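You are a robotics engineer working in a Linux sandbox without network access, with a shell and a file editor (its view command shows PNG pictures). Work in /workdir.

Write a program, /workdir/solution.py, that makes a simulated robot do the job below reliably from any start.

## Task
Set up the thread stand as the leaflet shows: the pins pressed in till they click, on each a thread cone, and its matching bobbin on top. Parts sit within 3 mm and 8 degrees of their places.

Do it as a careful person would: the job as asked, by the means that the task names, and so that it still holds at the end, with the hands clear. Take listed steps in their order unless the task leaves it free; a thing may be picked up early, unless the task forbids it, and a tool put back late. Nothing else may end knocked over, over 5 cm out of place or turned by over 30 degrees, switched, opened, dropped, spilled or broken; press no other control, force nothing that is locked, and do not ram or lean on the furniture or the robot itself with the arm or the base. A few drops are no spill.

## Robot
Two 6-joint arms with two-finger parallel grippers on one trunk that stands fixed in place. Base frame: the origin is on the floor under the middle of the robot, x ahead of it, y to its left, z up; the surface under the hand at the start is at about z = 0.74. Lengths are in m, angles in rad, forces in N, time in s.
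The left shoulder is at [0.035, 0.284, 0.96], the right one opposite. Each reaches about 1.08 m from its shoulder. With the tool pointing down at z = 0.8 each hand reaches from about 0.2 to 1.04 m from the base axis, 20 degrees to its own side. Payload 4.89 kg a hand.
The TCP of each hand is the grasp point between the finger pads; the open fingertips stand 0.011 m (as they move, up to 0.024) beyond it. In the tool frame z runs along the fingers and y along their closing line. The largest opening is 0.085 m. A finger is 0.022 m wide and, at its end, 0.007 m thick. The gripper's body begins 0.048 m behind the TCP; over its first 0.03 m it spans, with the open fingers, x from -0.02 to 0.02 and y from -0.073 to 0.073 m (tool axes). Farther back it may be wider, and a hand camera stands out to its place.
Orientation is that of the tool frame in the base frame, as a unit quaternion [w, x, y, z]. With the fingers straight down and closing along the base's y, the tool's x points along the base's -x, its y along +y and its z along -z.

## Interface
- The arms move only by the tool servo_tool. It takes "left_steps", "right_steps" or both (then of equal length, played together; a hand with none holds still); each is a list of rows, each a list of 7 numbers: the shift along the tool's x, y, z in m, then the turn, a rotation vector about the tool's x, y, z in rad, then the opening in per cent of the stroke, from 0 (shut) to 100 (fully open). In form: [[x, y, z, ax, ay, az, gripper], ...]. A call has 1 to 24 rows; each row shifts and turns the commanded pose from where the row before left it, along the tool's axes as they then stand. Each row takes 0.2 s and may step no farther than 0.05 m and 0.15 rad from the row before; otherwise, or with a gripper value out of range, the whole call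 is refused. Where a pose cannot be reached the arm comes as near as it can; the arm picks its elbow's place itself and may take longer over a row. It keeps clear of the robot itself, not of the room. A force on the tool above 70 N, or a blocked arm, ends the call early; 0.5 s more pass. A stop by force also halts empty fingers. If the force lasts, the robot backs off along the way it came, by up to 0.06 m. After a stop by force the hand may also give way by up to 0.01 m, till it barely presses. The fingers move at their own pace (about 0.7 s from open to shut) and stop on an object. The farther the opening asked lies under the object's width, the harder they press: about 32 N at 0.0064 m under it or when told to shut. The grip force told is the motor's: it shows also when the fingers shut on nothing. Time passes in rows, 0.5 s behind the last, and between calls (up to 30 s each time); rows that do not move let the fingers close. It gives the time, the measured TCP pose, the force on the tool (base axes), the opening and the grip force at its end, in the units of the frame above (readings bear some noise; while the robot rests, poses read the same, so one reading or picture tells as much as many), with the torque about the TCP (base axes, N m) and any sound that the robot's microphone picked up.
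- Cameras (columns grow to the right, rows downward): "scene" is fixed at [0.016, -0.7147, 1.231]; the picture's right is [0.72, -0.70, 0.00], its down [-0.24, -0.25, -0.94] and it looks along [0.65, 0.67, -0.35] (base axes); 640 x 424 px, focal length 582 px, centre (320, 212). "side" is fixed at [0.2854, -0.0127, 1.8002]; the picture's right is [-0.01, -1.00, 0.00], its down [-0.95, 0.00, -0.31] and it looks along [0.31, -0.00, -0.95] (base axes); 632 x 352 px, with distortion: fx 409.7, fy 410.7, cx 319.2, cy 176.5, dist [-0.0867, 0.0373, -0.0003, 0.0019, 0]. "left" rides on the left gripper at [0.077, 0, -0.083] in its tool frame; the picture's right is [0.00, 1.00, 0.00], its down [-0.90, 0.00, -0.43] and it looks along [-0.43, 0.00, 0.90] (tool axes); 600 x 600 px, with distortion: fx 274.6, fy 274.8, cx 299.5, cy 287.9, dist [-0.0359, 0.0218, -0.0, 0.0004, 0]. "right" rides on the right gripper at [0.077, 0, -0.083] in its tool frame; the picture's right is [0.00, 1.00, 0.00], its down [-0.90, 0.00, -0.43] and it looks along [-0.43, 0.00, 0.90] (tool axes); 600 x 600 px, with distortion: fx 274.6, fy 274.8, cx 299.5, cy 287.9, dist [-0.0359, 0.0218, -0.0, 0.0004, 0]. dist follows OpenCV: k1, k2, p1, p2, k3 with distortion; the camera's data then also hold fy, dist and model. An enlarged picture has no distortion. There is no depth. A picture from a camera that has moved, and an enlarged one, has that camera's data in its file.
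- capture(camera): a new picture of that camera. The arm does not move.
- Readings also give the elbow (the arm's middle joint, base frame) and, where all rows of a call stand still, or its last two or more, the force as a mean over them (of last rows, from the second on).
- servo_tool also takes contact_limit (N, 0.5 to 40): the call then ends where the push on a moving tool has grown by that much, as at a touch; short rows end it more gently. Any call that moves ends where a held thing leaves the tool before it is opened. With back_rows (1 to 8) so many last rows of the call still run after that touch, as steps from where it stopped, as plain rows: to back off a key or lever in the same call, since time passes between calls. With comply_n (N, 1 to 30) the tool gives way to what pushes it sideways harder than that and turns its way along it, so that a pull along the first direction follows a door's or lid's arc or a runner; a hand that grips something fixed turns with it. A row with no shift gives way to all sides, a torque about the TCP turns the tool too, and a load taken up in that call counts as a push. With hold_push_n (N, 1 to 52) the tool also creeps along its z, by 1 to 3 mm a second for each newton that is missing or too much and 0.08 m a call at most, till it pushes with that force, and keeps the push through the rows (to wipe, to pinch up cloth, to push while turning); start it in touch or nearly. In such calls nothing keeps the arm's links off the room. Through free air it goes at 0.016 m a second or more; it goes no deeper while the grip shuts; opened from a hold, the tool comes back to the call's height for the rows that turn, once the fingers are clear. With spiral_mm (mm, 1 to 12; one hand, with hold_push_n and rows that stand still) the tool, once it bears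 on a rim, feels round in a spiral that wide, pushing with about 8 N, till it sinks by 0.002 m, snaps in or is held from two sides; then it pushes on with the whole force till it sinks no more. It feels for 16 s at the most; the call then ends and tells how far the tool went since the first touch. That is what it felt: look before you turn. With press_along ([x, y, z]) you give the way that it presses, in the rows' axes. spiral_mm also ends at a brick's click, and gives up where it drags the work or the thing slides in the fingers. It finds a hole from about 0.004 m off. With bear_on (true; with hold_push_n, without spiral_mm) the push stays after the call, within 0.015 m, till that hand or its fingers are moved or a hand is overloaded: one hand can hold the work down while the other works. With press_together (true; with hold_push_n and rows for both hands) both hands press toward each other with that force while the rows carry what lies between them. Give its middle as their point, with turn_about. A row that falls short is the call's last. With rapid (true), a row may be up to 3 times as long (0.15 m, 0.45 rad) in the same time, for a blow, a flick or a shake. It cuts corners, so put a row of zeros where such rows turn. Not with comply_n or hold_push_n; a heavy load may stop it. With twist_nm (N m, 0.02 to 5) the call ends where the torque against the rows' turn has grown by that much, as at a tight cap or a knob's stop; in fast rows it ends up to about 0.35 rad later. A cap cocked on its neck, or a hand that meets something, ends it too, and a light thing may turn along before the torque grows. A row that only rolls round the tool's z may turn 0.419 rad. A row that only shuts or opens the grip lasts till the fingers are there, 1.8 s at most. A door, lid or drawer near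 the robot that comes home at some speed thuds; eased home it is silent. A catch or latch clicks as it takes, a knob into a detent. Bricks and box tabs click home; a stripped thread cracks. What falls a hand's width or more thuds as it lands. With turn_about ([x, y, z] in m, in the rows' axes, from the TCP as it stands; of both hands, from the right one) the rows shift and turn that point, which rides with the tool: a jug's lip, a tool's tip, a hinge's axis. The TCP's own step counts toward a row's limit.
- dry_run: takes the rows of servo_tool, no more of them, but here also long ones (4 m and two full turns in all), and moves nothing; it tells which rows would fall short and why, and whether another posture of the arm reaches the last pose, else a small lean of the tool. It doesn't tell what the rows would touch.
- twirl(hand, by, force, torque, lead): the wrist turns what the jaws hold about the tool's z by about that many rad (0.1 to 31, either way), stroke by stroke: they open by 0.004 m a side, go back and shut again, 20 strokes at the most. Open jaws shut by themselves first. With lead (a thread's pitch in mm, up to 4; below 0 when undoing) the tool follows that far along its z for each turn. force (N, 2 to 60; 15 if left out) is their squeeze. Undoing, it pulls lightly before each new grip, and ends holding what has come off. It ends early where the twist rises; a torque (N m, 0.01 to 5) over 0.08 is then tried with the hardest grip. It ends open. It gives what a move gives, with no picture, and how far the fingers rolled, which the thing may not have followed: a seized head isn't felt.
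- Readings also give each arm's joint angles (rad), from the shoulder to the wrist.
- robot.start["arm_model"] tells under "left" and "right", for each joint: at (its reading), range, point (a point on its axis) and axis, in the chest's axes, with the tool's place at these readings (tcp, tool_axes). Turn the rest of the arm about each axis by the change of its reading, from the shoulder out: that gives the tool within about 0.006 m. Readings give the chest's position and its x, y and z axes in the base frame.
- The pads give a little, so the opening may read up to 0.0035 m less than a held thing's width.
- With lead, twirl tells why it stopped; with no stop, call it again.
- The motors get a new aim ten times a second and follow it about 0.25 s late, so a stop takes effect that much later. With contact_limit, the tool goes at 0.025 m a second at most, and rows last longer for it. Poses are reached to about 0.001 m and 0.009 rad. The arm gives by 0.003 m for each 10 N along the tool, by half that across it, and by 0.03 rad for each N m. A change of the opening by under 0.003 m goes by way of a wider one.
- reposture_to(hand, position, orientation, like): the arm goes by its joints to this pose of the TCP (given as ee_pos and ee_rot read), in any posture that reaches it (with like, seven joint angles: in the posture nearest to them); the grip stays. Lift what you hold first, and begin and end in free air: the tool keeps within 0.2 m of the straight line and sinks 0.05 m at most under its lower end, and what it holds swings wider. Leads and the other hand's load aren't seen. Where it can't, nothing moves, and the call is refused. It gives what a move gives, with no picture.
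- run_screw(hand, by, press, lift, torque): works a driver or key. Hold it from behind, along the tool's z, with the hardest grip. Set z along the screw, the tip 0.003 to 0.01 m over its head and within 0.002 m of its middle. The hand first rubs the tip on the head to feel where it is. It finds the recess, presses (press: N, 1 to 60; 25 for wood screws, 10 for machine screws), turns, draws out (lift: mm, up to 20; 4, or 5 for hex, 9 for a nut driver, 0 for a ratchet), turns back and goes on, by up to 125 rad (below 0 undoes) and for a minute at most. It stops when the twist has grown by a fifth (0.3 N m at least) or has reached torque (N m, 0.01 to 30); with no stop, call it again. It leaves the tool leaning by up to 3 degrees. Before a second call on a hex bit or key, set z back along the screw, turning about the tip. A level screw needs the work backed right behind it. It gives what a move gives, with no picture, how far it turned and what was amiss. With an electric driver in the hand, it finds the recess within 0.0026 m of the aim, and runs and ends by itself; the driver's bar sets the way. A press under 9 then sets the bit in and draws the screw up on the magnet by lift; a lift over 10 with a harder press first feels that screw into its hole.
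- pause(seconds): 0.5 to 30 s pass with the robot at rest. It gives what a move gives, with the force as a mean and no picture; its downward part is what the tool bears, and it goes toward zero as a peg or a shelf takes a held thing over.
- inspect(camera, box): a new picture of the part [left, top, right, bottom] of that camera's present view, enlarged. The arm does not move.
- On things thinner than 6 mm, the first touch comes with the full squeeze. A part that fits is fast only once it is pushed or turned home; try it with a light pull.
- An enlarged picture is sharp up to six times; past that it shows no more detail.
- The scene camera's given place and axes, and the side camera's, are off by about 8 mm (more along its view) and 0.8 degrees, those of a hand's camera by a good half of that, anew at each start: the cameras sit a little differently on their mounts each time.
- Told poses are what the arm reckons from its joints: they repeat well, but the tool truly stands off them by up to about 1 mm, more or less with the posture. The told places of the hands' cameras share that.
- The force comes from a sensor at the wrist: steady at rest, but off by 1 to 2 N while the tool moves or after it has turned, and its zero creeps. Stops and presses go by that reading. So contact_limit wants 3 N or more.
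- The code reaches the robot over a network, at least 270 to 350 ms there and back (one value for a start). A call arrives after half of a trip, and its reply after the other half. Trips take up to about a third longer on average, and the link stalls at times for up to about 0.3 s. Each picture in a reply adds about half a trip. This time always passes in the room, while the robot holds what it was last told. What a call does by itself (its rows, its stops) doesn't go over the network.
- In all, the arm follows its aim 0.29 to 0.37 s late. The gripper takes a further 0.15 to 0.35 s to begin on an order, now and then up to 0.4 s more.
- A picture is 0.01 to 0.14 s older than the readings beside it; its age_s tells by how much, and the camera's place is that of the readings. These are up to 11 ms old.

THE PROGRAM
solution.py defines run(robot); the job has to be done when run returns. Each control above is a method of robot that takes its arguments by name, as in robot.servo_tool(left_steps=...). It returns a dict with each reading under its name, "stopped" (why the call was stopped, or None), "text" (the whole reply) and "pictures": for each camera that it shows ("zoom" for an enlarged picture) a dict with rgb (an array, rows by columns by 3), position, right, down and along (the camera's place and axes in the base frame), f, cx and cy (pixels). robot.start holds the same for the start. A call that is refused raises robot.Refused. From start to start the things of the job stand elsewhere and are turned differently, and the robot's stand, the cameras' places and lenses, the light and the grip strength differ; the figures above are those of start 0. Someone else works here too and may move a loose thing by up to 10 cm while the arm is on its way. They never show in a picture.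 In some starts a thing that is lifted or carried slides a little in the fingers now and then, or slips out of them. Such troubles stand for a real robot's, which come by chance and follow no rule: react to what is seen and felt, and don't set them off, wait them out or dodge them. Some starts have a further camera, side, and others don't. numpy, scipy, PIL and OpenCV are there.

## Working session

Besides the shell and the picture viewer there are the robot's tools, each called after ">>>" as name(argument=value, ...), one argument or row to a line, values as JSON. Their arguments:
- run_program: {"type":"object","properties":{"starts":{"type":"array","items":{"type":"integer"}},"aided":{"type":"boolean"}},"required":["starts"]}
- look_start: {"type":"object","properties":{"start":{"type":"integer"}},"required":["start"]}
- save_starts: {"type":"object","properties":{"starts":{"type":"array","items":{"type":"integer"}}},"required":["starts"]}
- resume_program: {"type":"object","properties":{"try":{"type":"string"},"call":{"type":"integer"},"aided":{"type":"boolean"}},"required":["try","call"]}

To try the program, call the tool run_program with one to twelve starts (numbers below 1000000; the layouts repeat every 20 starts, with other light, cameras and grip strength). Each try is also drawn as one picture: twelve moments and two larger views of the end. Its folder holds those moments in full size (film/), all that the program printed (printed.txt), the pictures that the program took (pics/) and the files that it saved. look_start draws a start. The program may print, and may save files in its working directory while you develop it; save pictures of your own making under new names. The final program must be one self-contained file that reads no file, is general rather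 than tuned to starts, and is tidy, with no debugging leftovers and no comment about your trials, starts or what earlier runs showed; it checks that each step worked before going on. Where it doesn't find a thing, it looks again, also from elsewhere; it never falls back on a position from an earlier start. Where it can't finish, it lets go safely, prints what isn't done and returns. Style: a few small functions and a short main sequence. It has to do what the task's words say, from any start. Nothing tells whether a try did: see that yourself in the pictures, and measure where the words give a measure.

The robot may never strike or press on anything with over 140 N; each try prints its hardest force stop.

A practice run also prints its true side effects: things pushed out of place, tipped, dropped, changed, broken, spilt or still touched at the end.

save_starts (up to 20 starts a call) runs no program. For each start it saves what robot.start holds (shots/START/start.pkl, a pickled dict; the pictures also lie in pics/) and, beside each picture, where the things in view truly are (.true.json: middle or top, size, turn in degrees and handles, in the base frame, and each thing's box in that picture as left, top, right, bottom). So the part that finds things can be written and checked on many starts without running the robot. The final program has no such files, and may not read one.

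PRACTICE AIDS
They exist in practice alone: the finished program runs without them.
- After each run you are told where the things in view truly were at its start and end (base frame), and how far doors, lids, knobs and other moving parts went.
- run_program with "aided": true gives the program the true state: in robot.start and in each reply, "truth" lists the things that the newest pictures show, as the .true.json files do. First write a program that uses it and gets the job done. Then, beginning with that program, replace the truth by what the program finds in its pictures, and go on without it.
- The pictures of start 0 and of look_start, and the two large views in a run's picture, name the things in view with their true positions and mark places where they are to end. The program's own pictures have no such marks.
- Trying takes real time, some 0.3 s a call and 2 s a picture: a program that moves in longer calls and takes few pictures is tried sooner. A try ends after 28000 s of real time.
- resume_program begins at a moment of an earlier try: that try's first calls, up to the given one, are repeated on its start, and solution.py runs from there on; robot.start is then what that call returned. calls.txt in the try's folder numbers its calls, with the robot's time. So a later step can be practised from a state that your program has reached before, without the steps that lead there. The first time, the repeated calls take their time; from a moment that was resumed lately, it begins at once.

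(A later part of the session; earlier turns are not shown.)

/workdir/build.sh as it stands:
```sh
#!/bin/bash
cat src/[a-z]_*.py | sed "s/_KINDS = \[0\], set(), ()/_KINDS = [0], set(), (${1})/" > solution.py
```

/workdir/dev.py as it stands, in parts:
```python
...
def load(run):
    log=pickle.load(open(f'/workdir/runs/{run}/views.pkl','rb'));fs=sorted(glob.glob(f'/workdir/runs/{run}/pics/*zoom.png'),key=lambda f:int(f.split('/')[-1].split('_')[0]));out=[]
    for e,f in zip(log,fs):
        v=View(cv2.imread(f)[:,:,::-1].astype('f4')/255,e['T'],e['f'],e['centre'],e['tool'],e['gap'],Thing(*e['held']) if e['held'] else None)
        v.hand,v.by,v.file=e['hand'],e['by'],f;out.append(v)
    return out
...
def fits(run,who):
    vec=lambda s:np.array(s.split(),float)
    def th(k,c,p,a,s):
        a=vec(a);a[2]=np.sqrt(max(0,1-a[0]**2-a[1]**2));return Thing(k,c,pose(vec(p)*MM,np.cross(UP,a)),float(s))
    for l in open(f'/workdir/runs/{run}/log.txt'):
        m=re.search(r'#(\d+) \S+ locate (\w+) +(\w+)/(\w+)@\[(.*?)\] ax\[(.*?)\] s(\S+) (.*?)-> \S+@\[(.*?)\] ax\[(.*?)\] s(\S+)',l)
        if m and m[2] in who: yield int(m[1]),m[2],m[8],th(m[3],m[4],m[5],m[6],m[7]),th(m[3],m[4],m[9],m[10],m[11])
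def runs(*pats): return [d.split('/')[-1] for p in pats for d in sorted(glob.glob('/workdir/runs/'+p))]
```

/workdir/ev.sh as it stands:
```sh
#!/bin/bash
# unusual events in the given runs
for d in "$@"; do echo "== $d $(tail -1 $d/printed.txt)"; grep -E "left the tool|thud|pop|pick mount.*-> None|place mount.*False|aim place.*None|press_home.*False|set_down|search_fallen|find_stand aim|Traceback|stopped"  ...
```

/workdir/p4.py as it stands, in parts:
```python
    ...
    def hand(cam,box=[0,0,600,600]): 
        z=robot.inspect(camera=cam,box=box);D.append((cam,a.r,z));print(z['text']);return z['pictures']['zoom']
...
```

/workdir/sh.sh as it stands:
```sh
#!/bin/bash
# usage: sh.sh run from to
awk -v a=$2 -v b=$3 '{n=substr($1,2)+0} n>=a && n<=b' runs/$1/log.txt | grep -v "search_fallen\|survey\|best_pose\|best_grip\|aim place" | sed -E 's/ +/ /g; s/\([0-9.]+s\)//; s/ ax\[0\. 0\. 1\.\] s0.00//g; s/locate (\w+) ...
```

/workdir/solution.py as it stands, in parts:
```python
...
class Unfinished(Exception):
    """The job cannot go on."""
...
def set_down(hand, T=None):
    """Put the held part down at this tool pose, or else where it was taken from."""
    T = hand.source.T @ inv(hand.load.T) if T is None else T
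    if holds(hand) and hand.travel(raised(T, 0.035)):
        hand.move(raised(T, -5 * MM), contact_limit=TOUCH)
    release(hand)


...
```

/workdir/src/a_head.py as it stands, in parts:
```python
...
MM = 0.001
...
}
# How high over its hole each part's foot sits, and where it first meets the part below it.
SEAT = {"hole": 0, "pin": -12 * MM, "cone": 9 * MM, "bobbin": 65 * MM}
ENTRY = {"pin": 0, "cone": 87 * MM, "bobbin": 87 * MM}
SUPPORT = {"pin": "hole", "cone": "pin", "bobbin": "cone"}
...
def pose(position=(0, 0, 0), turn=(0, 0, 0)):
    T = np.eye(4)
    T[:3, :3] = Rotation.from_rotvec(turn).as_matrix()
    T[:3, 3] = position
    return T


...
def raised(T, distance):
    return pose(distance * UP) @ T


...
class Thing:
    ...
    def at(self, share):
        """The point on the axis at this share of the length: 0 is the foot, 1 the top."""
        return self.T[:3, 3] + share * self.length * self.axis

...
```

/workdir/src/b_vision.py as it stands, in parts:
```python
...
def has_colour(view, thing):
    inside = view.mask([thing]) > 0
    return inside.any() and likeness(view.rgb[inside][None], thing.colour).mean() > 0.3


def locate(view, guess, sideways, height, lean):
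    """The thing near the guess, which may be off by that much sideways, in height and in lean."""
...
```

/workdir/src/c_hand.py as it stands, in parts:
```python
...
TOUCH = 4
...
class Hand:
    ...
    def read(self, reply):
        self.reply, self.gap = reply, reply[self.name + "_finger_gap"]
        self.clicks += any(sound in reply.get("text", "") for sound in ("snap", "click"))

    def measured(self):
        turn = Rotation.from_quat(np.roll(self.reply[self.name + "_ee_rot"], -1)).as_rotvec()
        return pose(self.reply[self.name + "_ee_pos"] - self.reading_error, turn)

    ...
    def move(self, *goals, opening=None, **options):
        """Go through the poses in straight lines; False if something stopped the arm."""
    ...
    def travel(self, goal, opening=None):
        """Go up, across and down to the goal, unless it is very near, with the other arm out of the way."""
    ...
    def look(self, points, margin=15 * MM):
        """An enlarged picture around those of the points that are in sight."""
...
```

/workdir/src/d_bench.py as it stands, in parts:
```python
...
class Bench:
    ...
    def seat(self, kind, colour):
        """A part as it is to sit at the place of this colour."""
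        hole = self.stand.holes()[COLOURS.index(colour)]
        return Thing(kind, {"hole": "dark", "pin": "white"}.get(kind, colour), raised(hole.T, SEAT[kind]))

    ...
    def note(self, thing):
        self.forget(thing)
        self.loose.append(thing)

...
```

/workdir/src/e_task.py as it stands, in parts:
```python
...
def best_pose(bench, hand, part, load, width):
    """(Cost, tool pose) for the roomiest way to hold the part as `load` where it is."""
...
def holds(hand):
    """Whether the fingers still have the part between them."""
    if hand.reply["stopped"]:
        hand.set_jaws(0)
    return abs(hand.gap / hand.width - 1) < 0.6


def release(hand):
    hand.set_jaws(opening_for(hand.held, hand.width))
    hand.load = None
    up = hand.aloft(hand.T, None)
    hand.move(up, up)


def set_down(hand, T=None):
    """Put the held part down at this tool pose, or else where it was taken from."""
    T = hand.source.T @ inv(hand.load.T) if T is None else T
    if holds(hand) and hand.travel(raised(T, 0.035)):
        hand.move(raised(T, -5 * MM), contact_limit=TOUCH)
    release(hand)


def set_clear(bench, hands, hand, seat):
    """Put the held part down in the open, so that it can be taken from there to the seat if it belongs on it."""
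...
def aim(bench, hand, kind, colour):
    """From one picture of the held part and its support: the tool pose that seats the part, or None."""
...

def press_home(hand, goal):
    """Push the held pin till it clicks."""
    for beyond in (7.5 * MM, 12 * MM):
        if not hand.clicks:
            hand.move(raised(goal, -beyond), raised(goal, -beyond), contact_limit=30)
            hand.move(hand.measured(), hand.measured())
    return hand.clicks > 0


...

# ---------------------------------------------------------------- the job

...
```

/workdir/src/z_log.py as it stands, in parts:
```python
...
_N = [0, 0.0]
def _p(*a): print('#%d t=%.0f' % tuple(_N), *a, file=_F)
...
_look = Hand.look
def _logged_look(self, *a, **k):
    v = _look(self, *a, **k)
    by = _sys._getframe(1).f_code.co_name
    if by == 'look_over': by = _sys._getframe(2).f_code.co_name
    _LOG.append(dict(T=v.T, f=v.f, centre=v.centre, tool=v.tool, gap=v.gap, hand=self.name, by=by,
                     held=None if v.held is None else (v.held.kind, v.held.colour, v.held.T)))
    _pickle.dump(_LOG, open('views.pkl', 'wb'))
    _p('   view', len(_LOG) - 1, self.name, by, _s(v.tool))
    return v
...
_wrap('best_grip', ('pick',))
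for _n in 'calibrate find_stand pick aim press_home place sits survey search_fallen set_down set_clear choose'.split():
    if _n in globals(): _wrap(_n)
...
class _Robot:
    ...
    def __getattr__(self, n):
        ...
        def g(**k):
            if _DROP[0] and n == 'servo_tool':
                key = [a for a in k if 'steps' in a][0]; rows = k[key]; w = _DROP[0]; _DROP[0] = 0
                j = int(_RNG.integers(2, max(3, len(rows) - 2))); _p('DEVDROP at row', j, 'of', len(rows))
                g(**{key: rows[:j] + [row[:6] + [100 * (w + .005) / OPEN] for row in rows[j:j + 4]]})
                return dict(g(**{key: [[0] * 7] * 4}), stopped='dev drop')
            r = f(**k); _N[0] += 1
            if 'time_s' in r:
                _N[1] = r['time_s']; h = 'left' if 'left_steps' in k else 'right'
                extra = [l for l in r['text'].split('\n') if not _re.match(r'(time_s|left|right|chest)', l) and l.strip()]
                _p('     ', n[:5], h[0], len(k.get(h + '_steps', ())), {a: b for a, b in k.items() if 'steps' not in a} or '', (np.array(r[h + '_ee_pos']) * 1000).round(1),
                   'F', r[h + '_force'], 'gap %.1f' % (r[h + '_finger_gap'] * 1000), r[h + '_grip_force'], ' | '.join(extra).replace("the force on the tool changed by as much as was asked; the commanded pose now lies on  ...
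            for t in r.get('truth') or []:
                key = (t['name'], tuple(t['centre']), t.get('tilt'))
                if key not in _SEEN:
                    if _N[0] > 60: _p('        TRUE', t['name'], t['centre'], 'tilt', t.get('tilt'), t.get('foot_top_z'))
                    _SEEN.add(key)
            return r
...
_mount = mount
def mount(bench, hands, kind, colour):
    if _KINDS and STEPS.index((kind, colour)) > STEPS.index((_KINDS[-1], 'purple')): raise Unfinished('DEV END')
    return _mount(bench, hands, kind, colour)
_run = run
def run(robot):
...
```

```bash
cd /workdir && N=60 ./ev.sh runs/013_start10; ls runs/013_start10; cat runs/013_start10/printed.txt
```

```text
== runs/013_start10 t [827, 4918.6] cpu 2988
#47 t=137 servo r 18 [768.5 93.1 902.2] F [-1.8, 0.8, -0.4] gap 10.8 0.0 heard: thud
#50 t=140 aim place right pin red -> None 
#51 t=143 servo r 10 [769.1 93. 936.2] F [-1.6, 0.4, 0.2] gap 0.0 22.1 stopped in row 3 (right hand): the held thing left the tool; 
#54 t=147 set_down mount right -> None 
#56 t=150 search_fallen hunt pin/white@[771.1 93.2 775. ]  s0.00 [0.77 0.09 0.74] 0.15 -> pin/white@[766.6 93.5 772.5]  s0.67 
#58 t=166 search_fallen hunt pin/white@[766.6 93.5 772.5]  s0.67 [0.81 0.11 0.77] 0.03 -> pin/white@[759.5 87.8 796.5]  s0.63 
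#61 t=188 search_fallen hunt pin/white@[771.1 93.2 775. ]  s0.00 [0.82 0.13 0.74] 0.15 -> pin/white@[729.8 157.2 752.5]  s0.52 
#63 t=203 search_fallen hunt pin/white@[771.1 93.2 775. ]  s0.00 [0.61 0.13 0.74] 0.15 -> pin/white@[731.2 163.2 796.5]  s0.57 
#65 t=220 search_fallen hunt pin/white@[771.1 93.2 775. ]  s0.00 [ 0.82 -0.09 0.74] 0.15 -> pin/white@[ 887. -271.6 796.5]  s0.41 
#67 t=235 search_fallen hunt pin/white@[ 887. -271.6 796.5]  s0.41 [ 0.89 -0.22 0.79] 0.03 -> pin/white@[ 898. -301.6 772.5]  s0.53 
#70 t=256 search_fallen hunt pin/white@[771.1 93.2 775. ]  s0.00 [ 0.61 -0.09 0.74] 0.15 -> pin/white@[ 672.5 -118. 752.5]  s0.49 
#73 t=278 search_fallen hunt pin/white@[771.1 93.2 775. ]  s0.00 [0.82 0.35 0.74] 0.15 -> pin/white@[927.5 397.4 772.5]  s0.56 
#75 t=293 search_fallen hunt pin/white@[927.5 397.4 772.5]  s0.56 [0.88 0.4 0.77] 0.03 -> pin/white@[908.9 419.8 796.5]  s0.48 
#77 t=308 search_fallen hunt pin/white@[771.1 93.2 775. ]  s0.00 [0.61 0.35 0.74] 0.15 -> pin/white@[530.8 398.7 752.5]  s0.56 
#79 t=323 search_fallen hunt pin/white@[530.8 398.7 752.5]  s0.56 [0.58 0.4 0.75] 0.03 -> pin/white@[532.8 383.7 796.5]  s0.47 
#82 t=341 search_fallen hunt pin/white@[771.1 93.2 775. ]  s0.00 [ 0.82 -0.31 0.74] 0.15 -> pin/white@[ 914.2 -380.5 752.5]  s0.57 
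#84 t=357 search_fallen hunt pin/white@[ 914.2 -380.5 752.5]  s0.57 [ 0.92 -0.33 0.75] 0.03 -> pin/white@[ 912.2 -379.5 772.5]  s0.45 
#86 t=371 search_fallen hunt pin/white@[771.1 93.2 775. ]  s0.00 [ 0.61 -0.31 0.74] 0.15 -> pin/white@[ 546.9 -383.4 752.5]  s0.56 
#88 t=387 search_fallen hunt pin/white@[ 546.9 -383.4 752.5]  s0.56 [ 0.55 -0.33 0.75] 0.03 -> pin/white@[ 535.9 -378.4 796.5]  s0.51 
#90 t=402 search_fallen hunt pin/white@[771.1 93.2 775. ]  s0.00 [0.77 0.09 0.74] 0.15 -> pin/white@[663.5 167.1 752.5]  s0.47 
#92 t=420 search_fallen hunt pin/white@[663.5 167.1 752.5]  s0.47 [0.66 0.12 0.75] 0.03 -> pin/white@[638.4 136.2 796.5]  s0.48 
#95 t=440 search_fallen hunt pin/white@[771.1 93.2 775. ]  s0.00 [0.82 0.13 0.74] 0.15 -> pin/white@[647.3 145.9 796.5]  s0.54 
#97 t=458 search_fallen hunt pin/white@[647.3 145.9 796.5]  s0.54 [0.7 0.14 0.79] 0.03 -> pin/white@[633.3 143.4 796.5]  s0.46 
#99 t=473 search_fallen hunt pin/white@[771.1 93.2 775. ]  s0.00 [0.61 0.13 0.74] 0.15 -> pin/white@[751.8 158.2 752.5]  s0.57 
#101 t=488 search_fallen hunt pin/white@[771.1 93.2 775. ]  s0.00 [ 0.82 -0.09 0.74] 0.15 -> pin/white@[ 898.8 -191.4 796.5]  s0.47 
#103 t=506 search_fallen hunt pin/white@[ 898.8 -191.4 796.5]  s0.47 [ 0.9 -0.24 0.79] 0.03 -> pin/white@[ 913.3 -308. 752.5]  s0.44 
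#106 t=525 search_fallen hunt pin/white@[771.1 93.2 775. ]  s0.00 [ 0.61 -0.09 0.74] 0.15 -> pin/white@[544.5 -2.2 796.5]  s0.53 
#108 t=543 search_fallen hunt pin/white@[544.5 -2.2 796.5]  s0.53 [0.55 0.05 0.79] 0.03 -> pin/white@[536.4 69.6 796.5]  s0.45 
#111 t=562 search_fallen hunt pin/white@[771.1 93.2 775. ]  s0.00 [0.82 0.35 0.74] 0.15 -> pin/white@[937.6 401.1 752.5]  s0.57 
#113 t=578 search_fallen hunt pin/white@[937.6 401.1 752.5]  s0.57 [0.89 0.4 0.75] 0.03 -> pin/white@[909.5 421. 796.5]  s0.48 
#115 t=592 search_fallen hunt pin/white@[771.1 93.2 775. ]  s0.00 [0.61 0.35 0.74] 0.15 -> pin/white@[547.2 331.1 752.5]  s0.56 
#117 t=607 search_fallen hunt pin/white@[547.2 331.1 752.5]  s0.56 [0.55 0.28 0.75] 0.03 -> pin/white@[527.1 299.8 796.5]  s0.43 
#120 t=625 search_fallen hunt pin/white@[771.1 93.2 775. ]  s0.00 [ 0.82 -0.31 0.74] 0.15 -> pin/white@[ 937.3 -361.3 752.5]  s0.59 
#122 t=641 search_fallen hunt pin/white@[ 937.3 -361.3 752.5]  s0.59 [ 0.89 -0.36 0.75] 0.03 -> pin/white@[ 909.7 -382.6 796.5]  s0.46 
#124 t=655 search_fallen hunt pin/white@[771.1 93.2 775. ]  s0.00 [ 0.61 -0.31 0.74] 0.15 -> pin/white@[ 546.1 -382.4 752.5]  s0.58 
#126 t=671 search_fallen hunt pin/white@[ 546.1 -382.4 752.5]  s0.58 [ 0.55 -0.33 0.75] 0.03 -> pin/white@[ 535.1 -376.9 796.5]  s0.50 
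#135 t=703 aim place right pin red -> None 
#137 t=714 aim place right pin red -> None 
#139 t=718 aim place right pin red -> None 
#142 t=728 servo r 1 [ 840.6 -157.5 918. ] F [-0.3, -0.7, 0.3] gap 20.0 0.1 heard: thud
#143 t=729 set_down mount right -> None 
#145 t=733 search_fallen hunt pin/white@[771.1 93.2 775. ]  s0.00 [ 0.84 -0.16 0.74] 0.15 -> pin/white@[ 853.1 -168.5 752.5]  s0.95 
#147 t=748 search_fallen hunt pin/white@[ 853.1 -168.5 752.5]  s0.95 [ 0.87 -0.12 0.75] 0.03 -> pin/white@[ 848.6 -170. 772.5]  s0.93 
#149 t=761 search_fallen hunt pin/white@[771.1 93.2 775. ]  s0.00 [ 0.82 -0.09 0.74] 0.15 -> pin/white@[ 731.8 -118. 752.5]  s0.49 
#151 t=777 search_fallen hunt pin/white@[771.1 93.2 775. ]  s0.00 [ 0.82 -0.31 0.74] 0.15 -> pin/white@[ 914.7 -380.4 752.5]  s0.53 
#153 t=792 search_fallen hunt pin/white@[ 914.7 -380.4 752.5]  s0.53 [ 0.92 -0.33 0.75] 0.03 -> pin/white@[ 906.7 -377.4 796.5]  s0.48 
#155 t=806 search_fallen hunt pin/white@[771.1 93.2 775. ]  s0.00 [ 0.61 -0.09 0.74] 0.15 -> pin/white@[ 671.7 -118. 752.5]  s0.52 
#157 t=821 search_fallen hunt pin/white@[771.1 93.2 775. ]  s0.00 [ 0.61 -0.31 0.74] 0.15 -> pin/white@[ 546.9 -382.5 752.5]  s0.56 
#159 t=834 search_fallen hunt pin/white@[ 546.9 -382.5 752.5]  s0.56 [ 0.55 -0.33 0.75] 0.03 -> pin/white@[ 535.9 -377.5 796.5]  s0.51 
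#162 t=852 search_fallen hunt pin/white@[771.1 93.2 775. ]  s0.00 [0.82 0.13 0.74] 0.15 -> pin/white@[730.1 157.3 752.5]  s0.54 
#164 t=865 search_fallen hunt pin/white@[771.1 93.2 775. ]  s0.00 [0.61 0.13 0.74] 0.15 -> pin/white@[732.3 163.2 796.5]  s0.56 
#166 t=881 search_fallen hunt pin/white@[771.1 93.2 775. ]  s0.00 [0.82 0.35 0.74] 0.15 -> pin/white@[927.5 397.5 772.5]  s0.58 
#168 t=894 search_fallen hunt pin/white@[927.5 397.5 772.5]  s0.58 [0.88 0.4 0.77] 0.03 -> pin/white@[908.9 419.8 796.5]  s0.48 
#170 t=906 search_fallen hunt pin/white@[771.1 93.2 775. ]  s0.00 [0.61 0.35 0.74] 0.15 -> pin/white@[548.8 420.5 752.5]  s0.56 
#172 t=919 search_fallen hunt pin/white@[548.8 420.5 752.5]  s0.56 [0.54 0.37 0.75] 0.03 -> pin/white@[536.8 414.2 796.5]  s0.52 
#175 t=935 search_fallen hunt pin/white@[771.1 93.2 775. ]  s0.00 [ 0.84 -0.16 0.74] 0.15 -> pin/white@[ 730.1 -112. 772.5]  s0.50 
#177 t=948 search_fallen hunt pin/white@[771.1 93.2 775. ]  s0.00 [ 0.82 -0.09 0.74] 0.15 -> pin/white@[ 881. -142. 752.5]  s0.48 
#179 t=963 search_fallen hunt pin/white@[771.1 93.2 775. ]  s0.00 [ 0.82 -0.31 0.74] 0.15 -> pin/white@[ 937. -362.1 752.5]  s0.56 
#181 t=978 search_fallen hunt pin/white@[ 937. -362.1 752.5]  s0.56 [ 0.89 -0.36 0.75] 0.03 -> pin/white@[ 909.4 -382.4 796.5]  s0.45 
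#183 t=992 search_fallen hunt pin/white@[771.1 93.2 775. ]  s0.00 [ 0.61 -0.09 0.74] 0.15 -> pin/white@[ 749.7 -123.5 796.5]  s0.49 
calls.txt
film
film.png
log.txt
pics
printed.txt
solution.py
views.pkl
Stopped: the pin for the red place could not be mounted. Not done: red pin, orange pin, yellow pin, green pin, blue pin, purple pin, red cone, orange cone, yellow cone, green cone, blue cone, purple cone, red bobbin, orange bobbin, yellow bobbin, green bobbin, blue bobbin, purple bobbin
t [827, 4918.6] cpu 2988
```

```bash
cd /workdir && ./sh.sh 013_start10 40 60 260; echo ...; ./sh.sh 013_start10 126 148 260; cat dev.py; ls runs/013_start10/pics | head -40
```

```text
#40 r 11 [ 784.1 -165. 925.1] F [0.4, 0.4, 0.9] gap 20.4 0.1 
#41 view 18 right pick T[ 785.7 -165.2 926.3][-0.521 -0.248 -0. ]
#41 pick -> pin/white@[ 788.2 -166.9 748.7] ax[0.005 0.001 1. ] s0.93 
#42 r 6 [ 785. -166.3 887.3] F [0.5, 0.8, 1.3] gap 20.4 0.0 
#43 view 19 right pick T[ 786.4 -166.6 888.9][-0.521 -0.248 -0.001]
#43 pick -> pin/white@[ 787.8 -167.1 748.8] ax[ 0.006 -0. 1. ] s0.95 
#44 r 2 [ 785.4 -165.1 887.8] F [0.6, 0.8, 0.9] gap 20.4 0.2 
#45 r 3 cl4 [ 785.4 -165.3 838.6] F [-0.4, 0.2, 0.4] gap 20.4 0.1 
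#46 r 1 [ 785.3 -165.2 838.7] F [-0.1, 0.4, -0.4] gap 6.0 25.2 
#46 pick -> right 
#46 DEVDROP at row 15 of 18
#47 r 18 [768.5 93.1 902.2] F [-1.8, 0.8, -0.4] gap 10.8 0.0 heard: thud
#48 r 4 [768.5 93.1 902.6] F [-1.7, 0.7, 0.2] gap 3.6 21.9 
#49 r 1 [768.5 93. 902.6] F [-2.0, 0.3, 0.2] gap 3.6 21.9 
#50 view 20 right aim T[770.1 93.1 903.5][ 0.255 -0.247 -0. ]
#50 see_load -> pin/white@[770.7 93.6 786.4] ax[ 0.007 -0. 1. ] s0.93 
#50 see_load -> pin/white@[771.2 93.9 812.9] ax[ 0.003 -0.007 1. ] s0.58 
#51 r 10 [769.1 93. 936.2] F [-1.6, 0.4, 0.2] gap 0.0 22.1 stopped in row 3 (right hand): the held thing left the tool; the commanded pose is now the measured one
#52 r 1 [768.6 93.3 935.3] F [-1.6, 1.5, -0.5] gap 0.0 21.9 
#52 place place right pin red -> False 
#53 r 1 [768.6 93.3 935.3] F [-1.6, 1.2, -0.4] gap 20.0 0.1 
#54 r 2 [768.6 93.3 935.3] F [-1.8, 1.1, -0.5] gap 20.0 0.0 
#54 set_down mount right -> None 
#55 r 9 [ 759.8 57.8 1018.2] F [-0.1, 1.0, -0.5] gap 20.0 0.1 
#57 r 7 [786.1 65.8 948.3] F [-1.0, 0.7, -0.6] gap 20.0 0.0 
#58 view 22 right hunt T[787.7 65.7 949.5][-0.006 0. -0.005]
#58 hunt -> pin/white@[761.3 89. 807.6] ax[ 0.723 0.349 -0.597] s0.57 
#59 r 20 [ 420.3 -520.8 1037. ] F [-1.3, 0.6, -0.7] gap 20.0 0.0 
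#60 l 20 [ 856.1 128.3 1022.7] F [0.3, 0.7, 0.1] gap 85.3 0.1 
...
#126 view 52 right hunt T[ 585.3 -332.4 929. ][0.001 0. 0.005]
#126 hunt -> pin/white@[ 534.3 -377. 796.8] ax[-0.002 0.997 -0.072] s0.36 
#126 choose -> (pin/white@[ 836.3 -166.9 749. ] ax[-0.002 0.001 1. ] s0.82 pin/white@[771.1 93.2 775. ]) 
#127 r 15 [ 834.4 -169. 924.5] F [-3.6, 1.2, -1.2] gap 20.0 0.1 
#128 view 53 right pick T[ 835.7 -169.2 925.6][ 1.044 -0.251 -0.006]
#128 pick -> pin/white@[ 836. -166.9 749. ] ax[0.002 0. 1. ] s0.89 
#129 r 6 [ 833.9 -168.8 887.7] F [-2.7, 0.8, -0.8] gap 20.0 0.1 
#130 view 54 right pick T[ 835.2 -168.7 889. ][ 1.051 -0.248 0.003]
#130 pick -> pin/white@[ 836.2 -167. 749.1] ax[0.002 0.001 1. ] s0.92 
#131 r 2 [ 833.9 -168.8 887.8] F [-2.9, 0.5, -1.1] gap 20.0 0.1 
#132 r 3 cl4 [ 833.8 -168.7 839.1] F [0.3, -0.2, 0.4] gap 20.0 0.0 
#133 r 1 [ 833.8 -168.7 839.1] F [-0.2, 0.0, 0.7] gap 6.0 25.6 
#133 TRUE spool pin [0.836, -0.167, 0.799] tilt 0 [0.749, 0.848]
#133 pick -> right 
#134 r 17 [768.5 92.8 907.5] F [1.9, -0.1, 10.9] gap 6.0 25.0 heard: snap
#134 TRUE spool pin [0.763, 0.089, 0.825] tilt 12 [0.774, 0.875]
#134 TRUE spool pin [0.781, 0.099, 0.894] tilt 67 [0.865, 0.924]
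#135 view 55 right aim T[769.8 92.5 908.7][ 0.525 -0.253 0. ]
#135 see_load -> pin/white@[772.4 93. 842.1] ax[-0.004 -0. 1. ] s0.45 
#135 see_load -> pin/white@[764.2 89. 789.9] ax[-0.026 -0.02 0.999] s0.57 
#136 r 12 [779.3 97.1 924.1] F [1.3, -0.3, 0.8] gap 6.0 25.0 
#136 TRUE spool pin [0.771, 0.094, 0.826] tilt 0 [0.776, 0.875]
#136 TRUE spool pin [0.793, 0.1, 0.911] tilt 70 [0.883, 0.938]
#137 view 56 right aim T[781. 96.7 925.2][ 0.264 -0.217 -0.007]
#137 see_load -> pin/white@[769.9 93.3 779.4] ax[0.005 0.002 1. ] s0.84 
#137 see_load -> pin/white@[764.5 91.4 807. ] ax[-0.107 -0.022 0.994] s0.51 
#138 r 11 [779.2 96.3 956.2] F [1.0, -0.8, 0.7] gap 6.0 25.5 
#138 TRUE spool pin [0.793, 0.1, 0.943] tilt 70 [0.916, 0.97]
#139 TRUE spool pin [0.792, 0.1, 0.943] tilt 70 [0.916, 0.97]
#139 view 57 right aim T[780.6 96.3 957.4][ 0.265 -0.217 -0.006]
#139 see_load -> pin/white@[768.7 93.2 782.5] ax[0.006 0.001 1. ] s0.77 
#139 see_load -> pin/white@[768.8 93.3 811.6] ax[0.018 0.004 1. ] s0.52 
#139 place place right pin red -> False 
#140 r 17 [ 840.9 -157.4 957.5] F [0.2, 0.5, 0.6] gap 6.0 24.9 
#140 TRUE spool pin [0.848, -0.146, 0.944] tilt 70 [0.917, 0.971]
#141 r 2 cl4 [ 840.7 -157.4 917.8] F [0.0, -0.1, 0.6] gap 6.0 24.9 
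#141 TRUE spool pin [0.848, -0.146, 0.904] tilt 70 [0.877, 0.931]
#142 r 1 [ 840.6 -157.5 918. ] F [-0.3, -0.7, 0.3] gap 20.0 0.1 heard: thud
#142 TRUE spool pin [0.862, -0.126, 0.76] tilt 108 [0.735, 0.784]
#143 r 2 [ 840.7 -157.3 924.4] F [-0.9, 0.0, -0.4] gap 20.0 0.0 
#143 set_down mount right -> None 
#144 r 15 [ 870.3 -160.9 1018. ] F [1.7, -1.2, 0.4] gap 20.0 0.0 
#146 r 8 [ 886.1 -127.2 928.6] F [2.1, -1.0, 0.7] gap 20.0 0.1 
#147 view 59 right hunt T[ 887.3 -127.3 929.8][-0.002 0.002 0.002]
#147 hunt -> pin/white@[ 848.7 -170.7 776.5] ax[ 0.267 0.916 -0.3 ] s0.86 
#147 note pin/white@[ 848.7 -170.7 776.5] ax[ 0.267 0.916 -0.3 ] s0.86
#148 r 8 [ 846.4 -95. 1022. ] F [1.9, -0.9, 0.2] gap 20.0 0.1 
import pickle,glob,json,time,sys
for f in sorted(glob.glob('/workdir/src/[a-y]_*.py')): exec(compile(open(f).read(),f,'exec'))
np.set_printoptions(precision=2,suppress=True,linewidth=200)
def draw(view,things,box=None,k=1):
    im=(np.clip(view.rgb,0,1)[:,:,::-1]*255).astype('u1').copy();im=cv2.resize(im,None,fx=k,fy=k,interpolation=cv2.INTER_CUBIC)
    for t in things:
        P,px,n,s=view.edges(t)
        for p in px[s]:
            q=np.round((p+.5)*k-.5).astype(int);im[q[1],q[0]]=(0,255,0) if t.colour!='green' else (0,0,255)
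            if k>1: im[q[1]+1,q[0]]=im[q[1],q[0]+1]=im[q[1],q[0]]
        if s.any(): cv2.putText(im,'%.2f'%t.score,tuple((px[s].max(0)*k).astype(int)),0,.4,(255,255,0))
    return im
def tile(ims,cols,S=None,path='/workdir/v/a.png'):
    if S: ims=[cv2.resize(i,(S,S),interpolation=cv2.INTER_AREA) for i in ims]
    ims=list(ims)
    while len(ims)%cols: ims.append(ims[0]*0)
    cv2.imwrite(path,np.vstack([np.hstack(ims[i:i+cols]) for i in range(0,len(ims),cols)]))
def load(run):
    log=pickle.load(open(f'/workdir/runs/{run}/views.pkl','rb'));fs=sorted(glob.glob(f'/workdir/runs/{run}/pics/*zoom.png'),key=lambda f:int(f.split('/')[-1].split('_')[0]));out=[]
    for e,f in zip(log,fs):
        v=View(cv2.imread(f)[:,:,::-1].astype('f4')/255,e['T'],e['f'],e['centre'],e['tool'],e['gap'],Thing(*e['held']) if e['held'] else None)
        v.hand,v.by,v.file=e['hand'],e['by'],f;out.append(v)
    return out
def truth(n):
    out={}
    for f in glob.glob(f'/workdir/shots/{n%20}/pics/*.true.json'):
        d=json.load(open(f));d=d if isinstance(d,list) else d.get('things',d)
        for t in d:
            w=t['name'].split();kind=w[-1]
            if kind!='pin': out[kind,w[0] if kind=='cone' else w[1]]=t
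    return out
def crop(view,things,r=None,S=200):
    c=np.round(view.project(things[0].at(.5))).astype(int);r=r or int((things[0].length*.4+.018)/view.pixel_size(things[0].at(.5)))
    big=cv2.copyMakeBorder(view.rgb,r,r,r,r,0);c=np.clip(c,0,599)
    k=S/(2*r);sub=cv2.resize(big[c[1]:c[1]+2*r,c[0]:c[0]+2*r],(S,S),interpolation=cv2.INTER_CUBIC)
    return draw(replace(view,rgb=sub,f=view.f*k,centre=(view.centre-c+r+.5)*k-.5,held=None),things)
import re
def view_at(run,call):
    idx={int(m[1]):int(m[2]) for m in (re.match(r'#(\d+) \S+ +view (\d+)',l) for l in open(f'/workdir/runs/{run}/log.txt')) if m}
    log=pickle.load(open(f'/workdir/runs/{run}/views.pkl','rb'));fs=sorted(glob.glob(f'/workdir/runs/{run}/pics/*zoom.png'),key=lambda f:int(f.split('/')[-1].split('_')[0]))
    e,f=log[idx[call]],fs[idx[call]+len(fs)-len(log)]
    return View(cv2.imread(f)[:,:,::-1].astype('f4')/255,e['T'],e['f'],e['centre'],e['tool'],e['gap'],Thing(*e['held']) if e['held'] else None)
def fits(run,who):
    vec=lambda s:np.array(s.split(),float)
    def th(k,c,p,a,s):
        a=vec(a);a[2]=np.sqrt(max(0,1-a[0]**2-a[1]**2));return Thing(k,c,pose(vec(p)*MM,np.cross(UP,a)),float(s))
    for l in open(f'/workdir/runs/{run}/log.txt'):
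        m=re.search(r'#(\d+) \S+ locate (\w+) +(\w+)/(\w+)@\[(.*?)\] ax\[(.*?)\] s(\S+) (.*?)-> \S+@\[(.*?)\] ax\[(.*?)\] s(\S+)',l)
        if m and m[2] in who: yield int(m[1]),m[2],m[8],th(m[3],m[4],m[5],m[6],m[7]),th(m[3],m[4],m[9],m[10],m[11])
def runs(*pats): return [d.split('/')[-1] for p in pats for d in sorted(glob.glob('/workdir/runs/'+p))]
000_left.json
000_left.png
000_right.json
000_right.png
000_scene.json
000_scene.png
000_side.json
000_side.png
004_zoom.json
004_zoom.png
007_zoom.json
007_zoom.png
010_zoom.json
010_zoom.png
012_zoom.json
012_zoom.png
015_zoom.json
015_zoom.png
018_zoom.json
018_zoom.png
020_zoom.json
020_zoom.png
025_zoom.json
025_zoom.png
029_zoom.json
029_zoom.png
031_zoom.json
031_zoom.png
034_zoom.json
034_zoom.png
036_zoom.json
036_zoom.png
039_zoom.json
039_zoom.png
042_zoom.json
042_zoom.png
045_zoom.json
045_zoom.png
048_zoom.json
048_zoom.png
```

View /workdir/runs/013_start10/film.png

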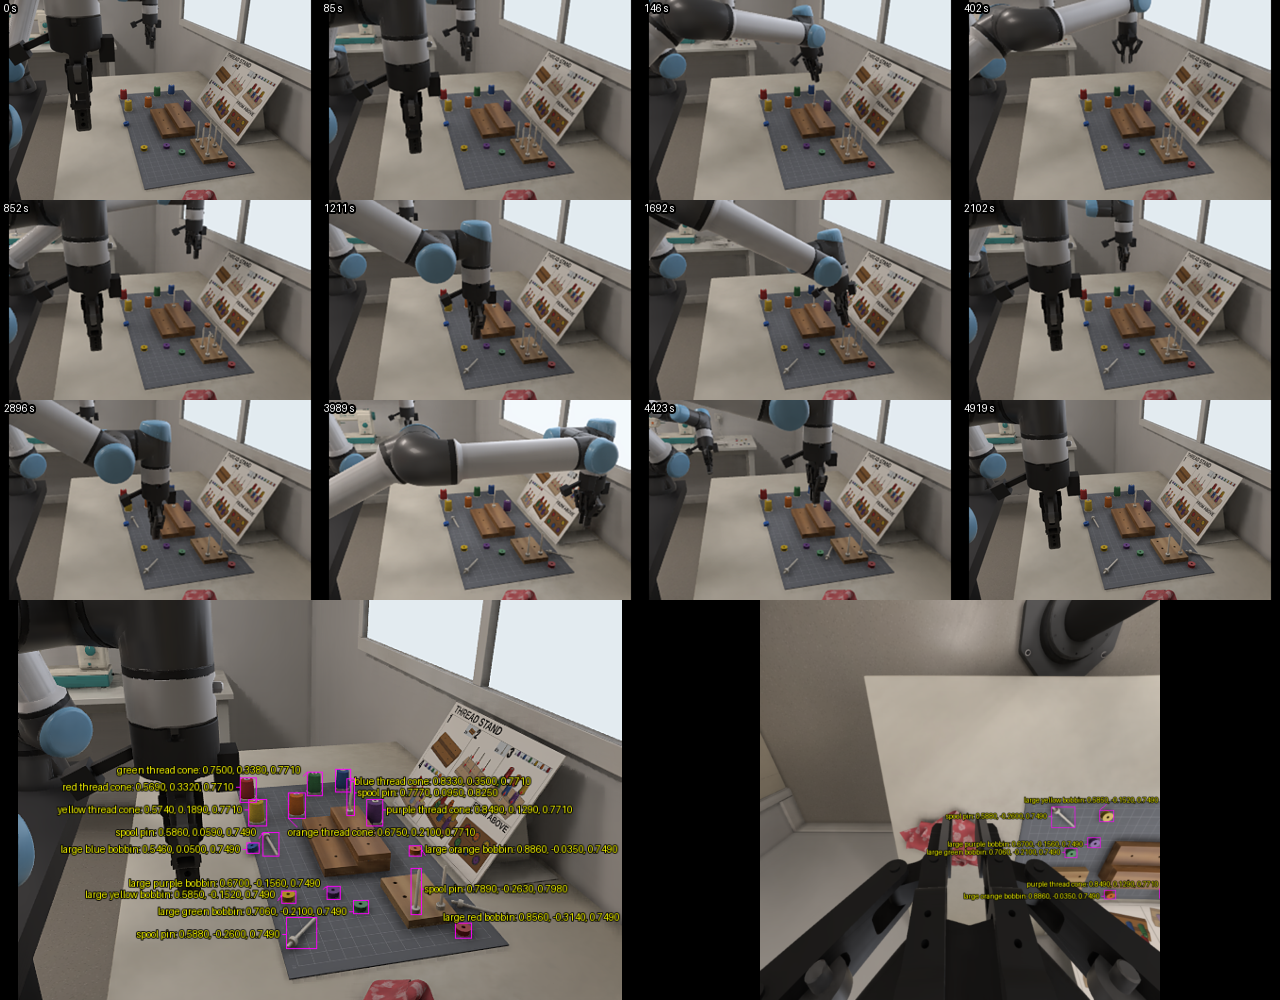

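```bash
cd /workdir && for s in 0 3 15; do echo "== $s $(tail -1 runs/013_start$s/printed.txt)"; grep -E "DEVDROP|locate hunt|pick mount|place mount|set_clear|thud|aim place.*None" runs/013_start$s/log.txt | sed -E 's/ +/ /g; s/\([0-9.]+s\)//; s/locate hunt .*->/hunt ->/; s/pick mount .*->/pick ->/; s/servo.*heard/heard/; s/set_clear.*/set_clear/; s/ t=[0-9]+//' | cut -c1-110 | tr '\n' ';' | sed 's/;#[0-9]* DEVDROP/\nDROP/g'; echo; done
```

```text
== 0 t [248, 701.4] cpu 181
#46 pick -> right 
DROP at row 9 of 17;#47 heard: thud;#55 hunt -> pin/white@[723.7 -19.6 794.9] ax[-0.168 0.985 -0.041] s0.95 ;#64 pick -> left ;#82 pick -> right 
DROP at row 2 of 15;#83 heard: thud;#96 pick -> right ;#112 pick -> right 
DROP at row 3 of 15;#113 heard: thud;#126 pick -> right ;#142 pick -> right 
DROP at row 6 of 19;#143 heard: thud;#151 hunt -> pin/white@[ 745.9 -189.4 751. ] ax[-0.951 0.308 -0.039] s0.89 ;#159 pick -> right ;#164 set_down set_clear;#164 set_clear;#172 pick -> right ;#189 pick -> right ;#206 pick -> right 
DROP at row 5 of 17;#207 heard: thud;#215 hunt -> pin/white@[ 736.2 -245.8 774.5] ax[-0.59 0.748 -0.303] s0.95 ;#223 pick -> right ;#228 set_down set_clear;#228 set_clear;#237 pick -> right ;
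== 3 t [248, 712.5] cpu 216
#46 pick -> right 
DROP at row 6 of 17;#47 heard: thud;#55 hunt -> pin/white@[ 680. -100.4 794.9] ax[-0.156 0.987 -0.045] s0.92 ;#63 pick -> right ;#80 pick -> right 
DROP at row 7 of 15;#81 heard: thud;#89 hunt -> pin/white@[690.1 -64.9 795.2] ax[-0.227 0.973 -0.05 ] s0.91 ;#97 pick -> right ;#102 set_down set_clear;#102 set_clear;#109 pick -> right ;#125 pick -> right 
DROP at row 6 of 15;#126 heard: thud;#134 hunt -> pin/white@[ 696.7 -191.1 755.8] ax[-0.892 0.369 -0.263] s0.74 ;#142 pick -> right ;#147 set_down set_clear;#147 set_clear;#154 pick -> right ;#172 pick -> left ;#191 pick -> right ;#208 pick -> right 
DROP at row 2 of 17;#217 hunt -> pin/white@[ 691.8 -314.3 770. ] ax[ 0.995 -0.038 -0.091] s0.94 ;#225 pick -> right ;#229 set_down set_clear;#229 set_clear;#237 pick -> right ;
== 15 t [264, 697.4] cpu 179
#46 pick -> right 
DROP at row 14 of 17;#50 aim place right pin red -> None ;#65 pick -> right ;#81 pick -> right 
DROP at row 12 of 15;#90 hunt -> pin/white@[ 734.2 -130.7 796.9] ax[ 0.986 -0.138 -0.093] s0.95 ;#98 pick -> right ;#102 set_down set_clear;#102 set_clear;#109 pick -> right ;#125 pick -> right 
DROP at row 3 of 15;#126 heard: thud;#139 pick -> right ;#155 pick -> right 
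DROP at row 3 of 20;#156 heard: thud;#164 hunt -> pin/white@[ 825.9 -376.5 769.5] ax[-0.807 -0.587 -0.069] s0.88 ;#172 pick -> right ;#177 set_down set_clear;#177 set_clear;#187 pick -> left ;#206 pick -> right ;#223 pick -> right 
DROP at row 11 of 17;#224 heard: thud;#232 hunt -> pin/white@[ 596.6 -175.5 751.9] ax[ 0.405 0.912 -0.062] s0.89 ;#240 pick -> right ;#245 set_down set_clear;#245 set_clear;#253 pick -> right ;
```

```bash
cd /workdir && cat > t31.py <<'E'
from dev import *
rows=[]
for r in runs('010*','011*','012*'):
    for n,who,args,g,f in fits(r,('sits',)):
        d=(f.at(0)-g.at(0))*1000;rows.append((g.kind,*d,norm(d),f.score))
for k in('cone','bobbin'):
    a=np.array([r[1:] for r in rows if r[0]==k]);print(k,len(a));print(np.percentile(a,[0,2,50,98,100],axis=0))
E
python t31.py
```

```text
cone 131
[[-1.1  -0.9  -0.5   0.    0.91]
 [-0.8  -0.74 -0.4   0.18  0.92]
 [ 0.    0.   -0.1   0.52  0.94]
 [ 0.8   0.7   0.2   1.03  0.95]
 [ 1.1   0.8   0.4   1.12  0.96]]
bobbin 116
[[-0.4  -1.   -0.5   0.    0.66]
 [-0.37 -0.7  -0.5   0.14  0.69]
 [ 0.2  -0.1  -0.1   0.46  0.84]
 [ 1.07  0.67  0.3   1.11  0.9 ]
 [ 1.4   0.7   0.4   1.58  0.9 ]]
```

```bash
cd /workdir && python - <<'E'
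import re
p='src/e_task.py';s=open(p).read()
a=s.index('def press_home');b=s.index('# ---------------------------------------------------------------- the job')
s=s[:a]+'''def insert(hand, goal):
    """Lower the held part onto its support, and push a pin till it clicks; False if it does not go home."""
    kind, hand.clicks = hand.load.kind, 0
    entry = raised(goal, STROKE[kind] + 5 * MM)
    if hand.move(entry, entry):
        hand.move(raised(goal, -4 * MM), contact_limit=TOUCH)
    if not holds(hand) or hand.T[2, 3] - goal[2, 3] > 9 * MM:
        return False
    for beyond in (7.5 * MM, 12 * MM):
        if kind == "pin" and not hand.clicks:
            hand.move(raised(goal, -beyond), raised(goal, -beyond), contact_limit=30)
            hand.move(hand.measured(), hand.measured())
    return kind != "pin" or hand.clicks > 0


def sits(bench, hand, seat):
    """Whether a picture shows a part on its seat; one that is near the seat is noted as loose."""
    view = hand.look(seat.points)
    part = locate(view, seat, 12 * MM, 12 * MM, 0.04)
    if part.score < 0.55 or not has_colour(view, part):
        return False
    if norm(part.at(0) - seat.at(0)) > 3 * MM:
        bench.note(part)
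        return False
    return True


def place(bench, hand, kind, colour):
    """Bring the held part to its seat and let go; True if it was heard or seen to sit there."""
    for nudge in (0, 0, 0, 1.5, -1.5, 3, -3):
        goal = best_pose(bench, hand, bench.seat(kind, colour), hand.load, hand.width)[1]
        if goal is None:
            break
        hand.travel(raised(goal @ pose((0 if kind == "pin" else -0.015, 0, 0)), STROKE[kind] + 0.025))
        goal = aim(bench, hand, kind, colour) if holds(hand) else None
        home = goal is not None and insert(hand, goal @ pose((nudge * MM, 0, 0)))
        if home or not holds(hand):
            release(hand)
            return home and kind == "pin" or sits(bench, hand, bench.seat(kind, colour))
    return False


'''+s[b:]
s=s.replace('''        hand.move(raised(T, -5 * MM), contact_limit=TOUCH)
    release(hand)''','''        hand.move(raised(T, -0.04), contact_limit=TOUCH)
    release(hand)''')
open(p,'w').write(s)
p='src/a_head.py';s=open(p).read()
s=s.replace('''# How high over its hole each part's foot sits, and where it first meets the part below it.''','''# How high over its hole each part's foot sits, and how far it slides along its support to get there.''')
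s=s.replace('''ENTRY = {"pin": 0, "cone": 87 * MM, "bobbin": 87 * MM}''','''STROKE = {"pin": 12 * MM, "cone": 78 * MM, "bobbin": 22 * MM}''')
open(p,'w').write(s)
p='src/z_log.py';s=open(p).read()
s=s.replace('press_home','insert')
s=s.replace("j = int(_RNG.integers(2, max(3, len(rows) - 2)))","j = int(_RNG.integers(2, max(3, len(rows) - 1)))")
open(p,'w').write(s)
E
sed -i 's/press_home/insert/' ev.sh; grep -n "press_home\|ENTRY" *.py src/* | grep -v "^solution\|^p[0-9]" | head
cat > dr.sh <<'E'
#!/bin/bash
# one line per drop
for d in "$@"; do echo "== $d $(head -c 150 $d/printed.txt | head -1) $(tail -1 $d/printed.txt)"; grep -E "DEVDROP|left the tool|locate hunt|pick mount.*-> None|place mount.*False|insert.*False|set_clear|thud|aim place.*None" $d/log.txt | grep -v set_down | sed -E 's/ +/ /g; s/\([0-9.]+s\)//; s/locate hunt .*->/hunt/; s/pick mount .*->/pick/; s/servo.*heard/heard/; s/servo.*left the tool.*/LEFT/; s/set_clear.*/set_clear/; s/ t=[0-9]+//' | cut -c1-110 | tr '\n' ';' | sed 's/\(#[0-9]*\) DEVDROP/\n\1 DROP/g' | cut -c1-${W:-600}; echo; done
E
chmod +x dr.sh; for s in 15 18 23; do grep -n "left the tool" runs/012_start$s/log.txt | head -2 | cut -c1-250; done; grep -l "left the tool" runs/*/log.txt; grep -n "pick mount.*cone/red\|pick mount.*bobbin/red" runs/012_start{9,10,16,17,19,21,22,24,25}/log.txt | cut -c1-70
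```

```text
224:#111 t=260       servo r 18  [ 701.2 -129.2  990.4] F [-1.3, 0.2, 0.6] gap 0.0 32.4 heard: thud | stopped in row 16 (right hand): the held thing left the tool; the commanded pose is now the measured one
703:#301 t=1026       servo r 24  [ 594.2 -410.3  923.1] F [0.1, 0.9, 0.1] gap 0.0 33.1 stopped in row 7 (right hand): the held thing left the tool; the commanded pose is now the measured one
79:#47 t=132       servo r 17  [724.5 -37.5 991.5] F [-0.2, -0.8, -0.1] gap 0.0 31.0 heard: thud | stopped in row 13 (right hand): the held thing left the tool; the commanded pose is now the measured one
350:#155 t=652       servo r 24  [ 725.9 -111.   929.3] F [0.4, -0.1, 0.2] gap 0.0 33.9 stopped in row 8 (right hand): the held thing left the tool; the commanded pose is now the measured one
194:#97 t=232       servo r 19  [645.6 -52.4 988.8] F [1.4, -2.8, -0.7] gap 0.0 23.7 heard: thud | stopped in row 13 (right hand): the held thing left the tool; the commanded pose is now the measured one
runs/010_start2/log.txt
runs/012_start15/log.txt
runs/012_start18/log.txt
runs/012_start23/log.txt
runs/013_start10/log.txt
runs/013_start15/log.txt
runs/012_start9/log.txt:298:#142 t=328 pick mount  (right left) cone/r
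runs/012_start9/log.txt:512:#234 t=539 pick mount  (right left) bobbin
runs/012_start10/log.txt:303:#145 t=334 pick mount  (right left) cone/
runs/012_start10/log.txt:526:#236 t=536 pick mount  (right left) bobbi
runs/012_start16/log.txt:292:#142 t=318 pick mount  (right left) cone/
runs/012_start16/log.txt:508:#234 t=519 pick mount  (right left) bobbi
runs/012_start17/log.txt:292:#145 t=332 pick mount  (right left) cone/
runs/012_start17/log.txt:505:#236 t=536 pick mount  (right left) bobbi
runs/012_start19/log.txt:297:#143 t=330 pick mount  (right left) cone/
runs/012_start19/log.txt:510:#233 t=530 pick mount  (right left) bobbi
runs/012_start21/log.txt:300:#143 t=322 pick mount  (right left) cone/
runs/012_start21/log.txt:514:#234 t=519 pick mount  (right left) bobbi
runs/012_start22/log.txt:297:#143 t=317 pick mount  (right left) cone/
runs/012_start22/log.txt:516:#234 t=511 pick mount  (right left) bobbi
runs/012_start24/log.txt:296:#143 t=326 pick mount  (right left) cone/
runs/012_start24/log.txt:500:#233 t=518 pick mount  (right left) bobbi
runs/012_start25/log.txt:299:#143 t=330 pick mount  (right left) cone/
runs/012_start25/log.txt:509:#234 t=534 pick mount  (right left) bobbi
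```

```bash
cd /workdir && python - <<'E'
p='src/z_log.py';s=open(p).read()
s=s.replace('''    return _mount(bench, hands, kind, colour)
''','''    _BEGAN[0] = _N[0]
    try: return _mount(bench, hands, kind, colour)
    except Unfinished as e:
        if not _KINDS: raise
        _p('DEVFAIL', kind, colour, e); print('DEVFAIL', kind, colour, e); _BEGAN[0] = _N[0]
        for h in hands:
            if h.load: set_down(h)
_BEGAN = [999]
''')
s=s.replace('''    v = _look(self, *a, **k)
''','''    if _KINDS and _N[0] - _BEGAN[0] > 90: raise Unfinished('DEV CAP')
    v = _look(self, *a, **k)
''')
open(p,'w').write(s)
E
sed -i 's/DEVDROP|left/DEVDROP|DEVFAIL|left/' dr.sh; ./build.sh "'cone',"; python -c "import ast;ast.parse(open('solution.py').read())"
```

```text
(no output)
```

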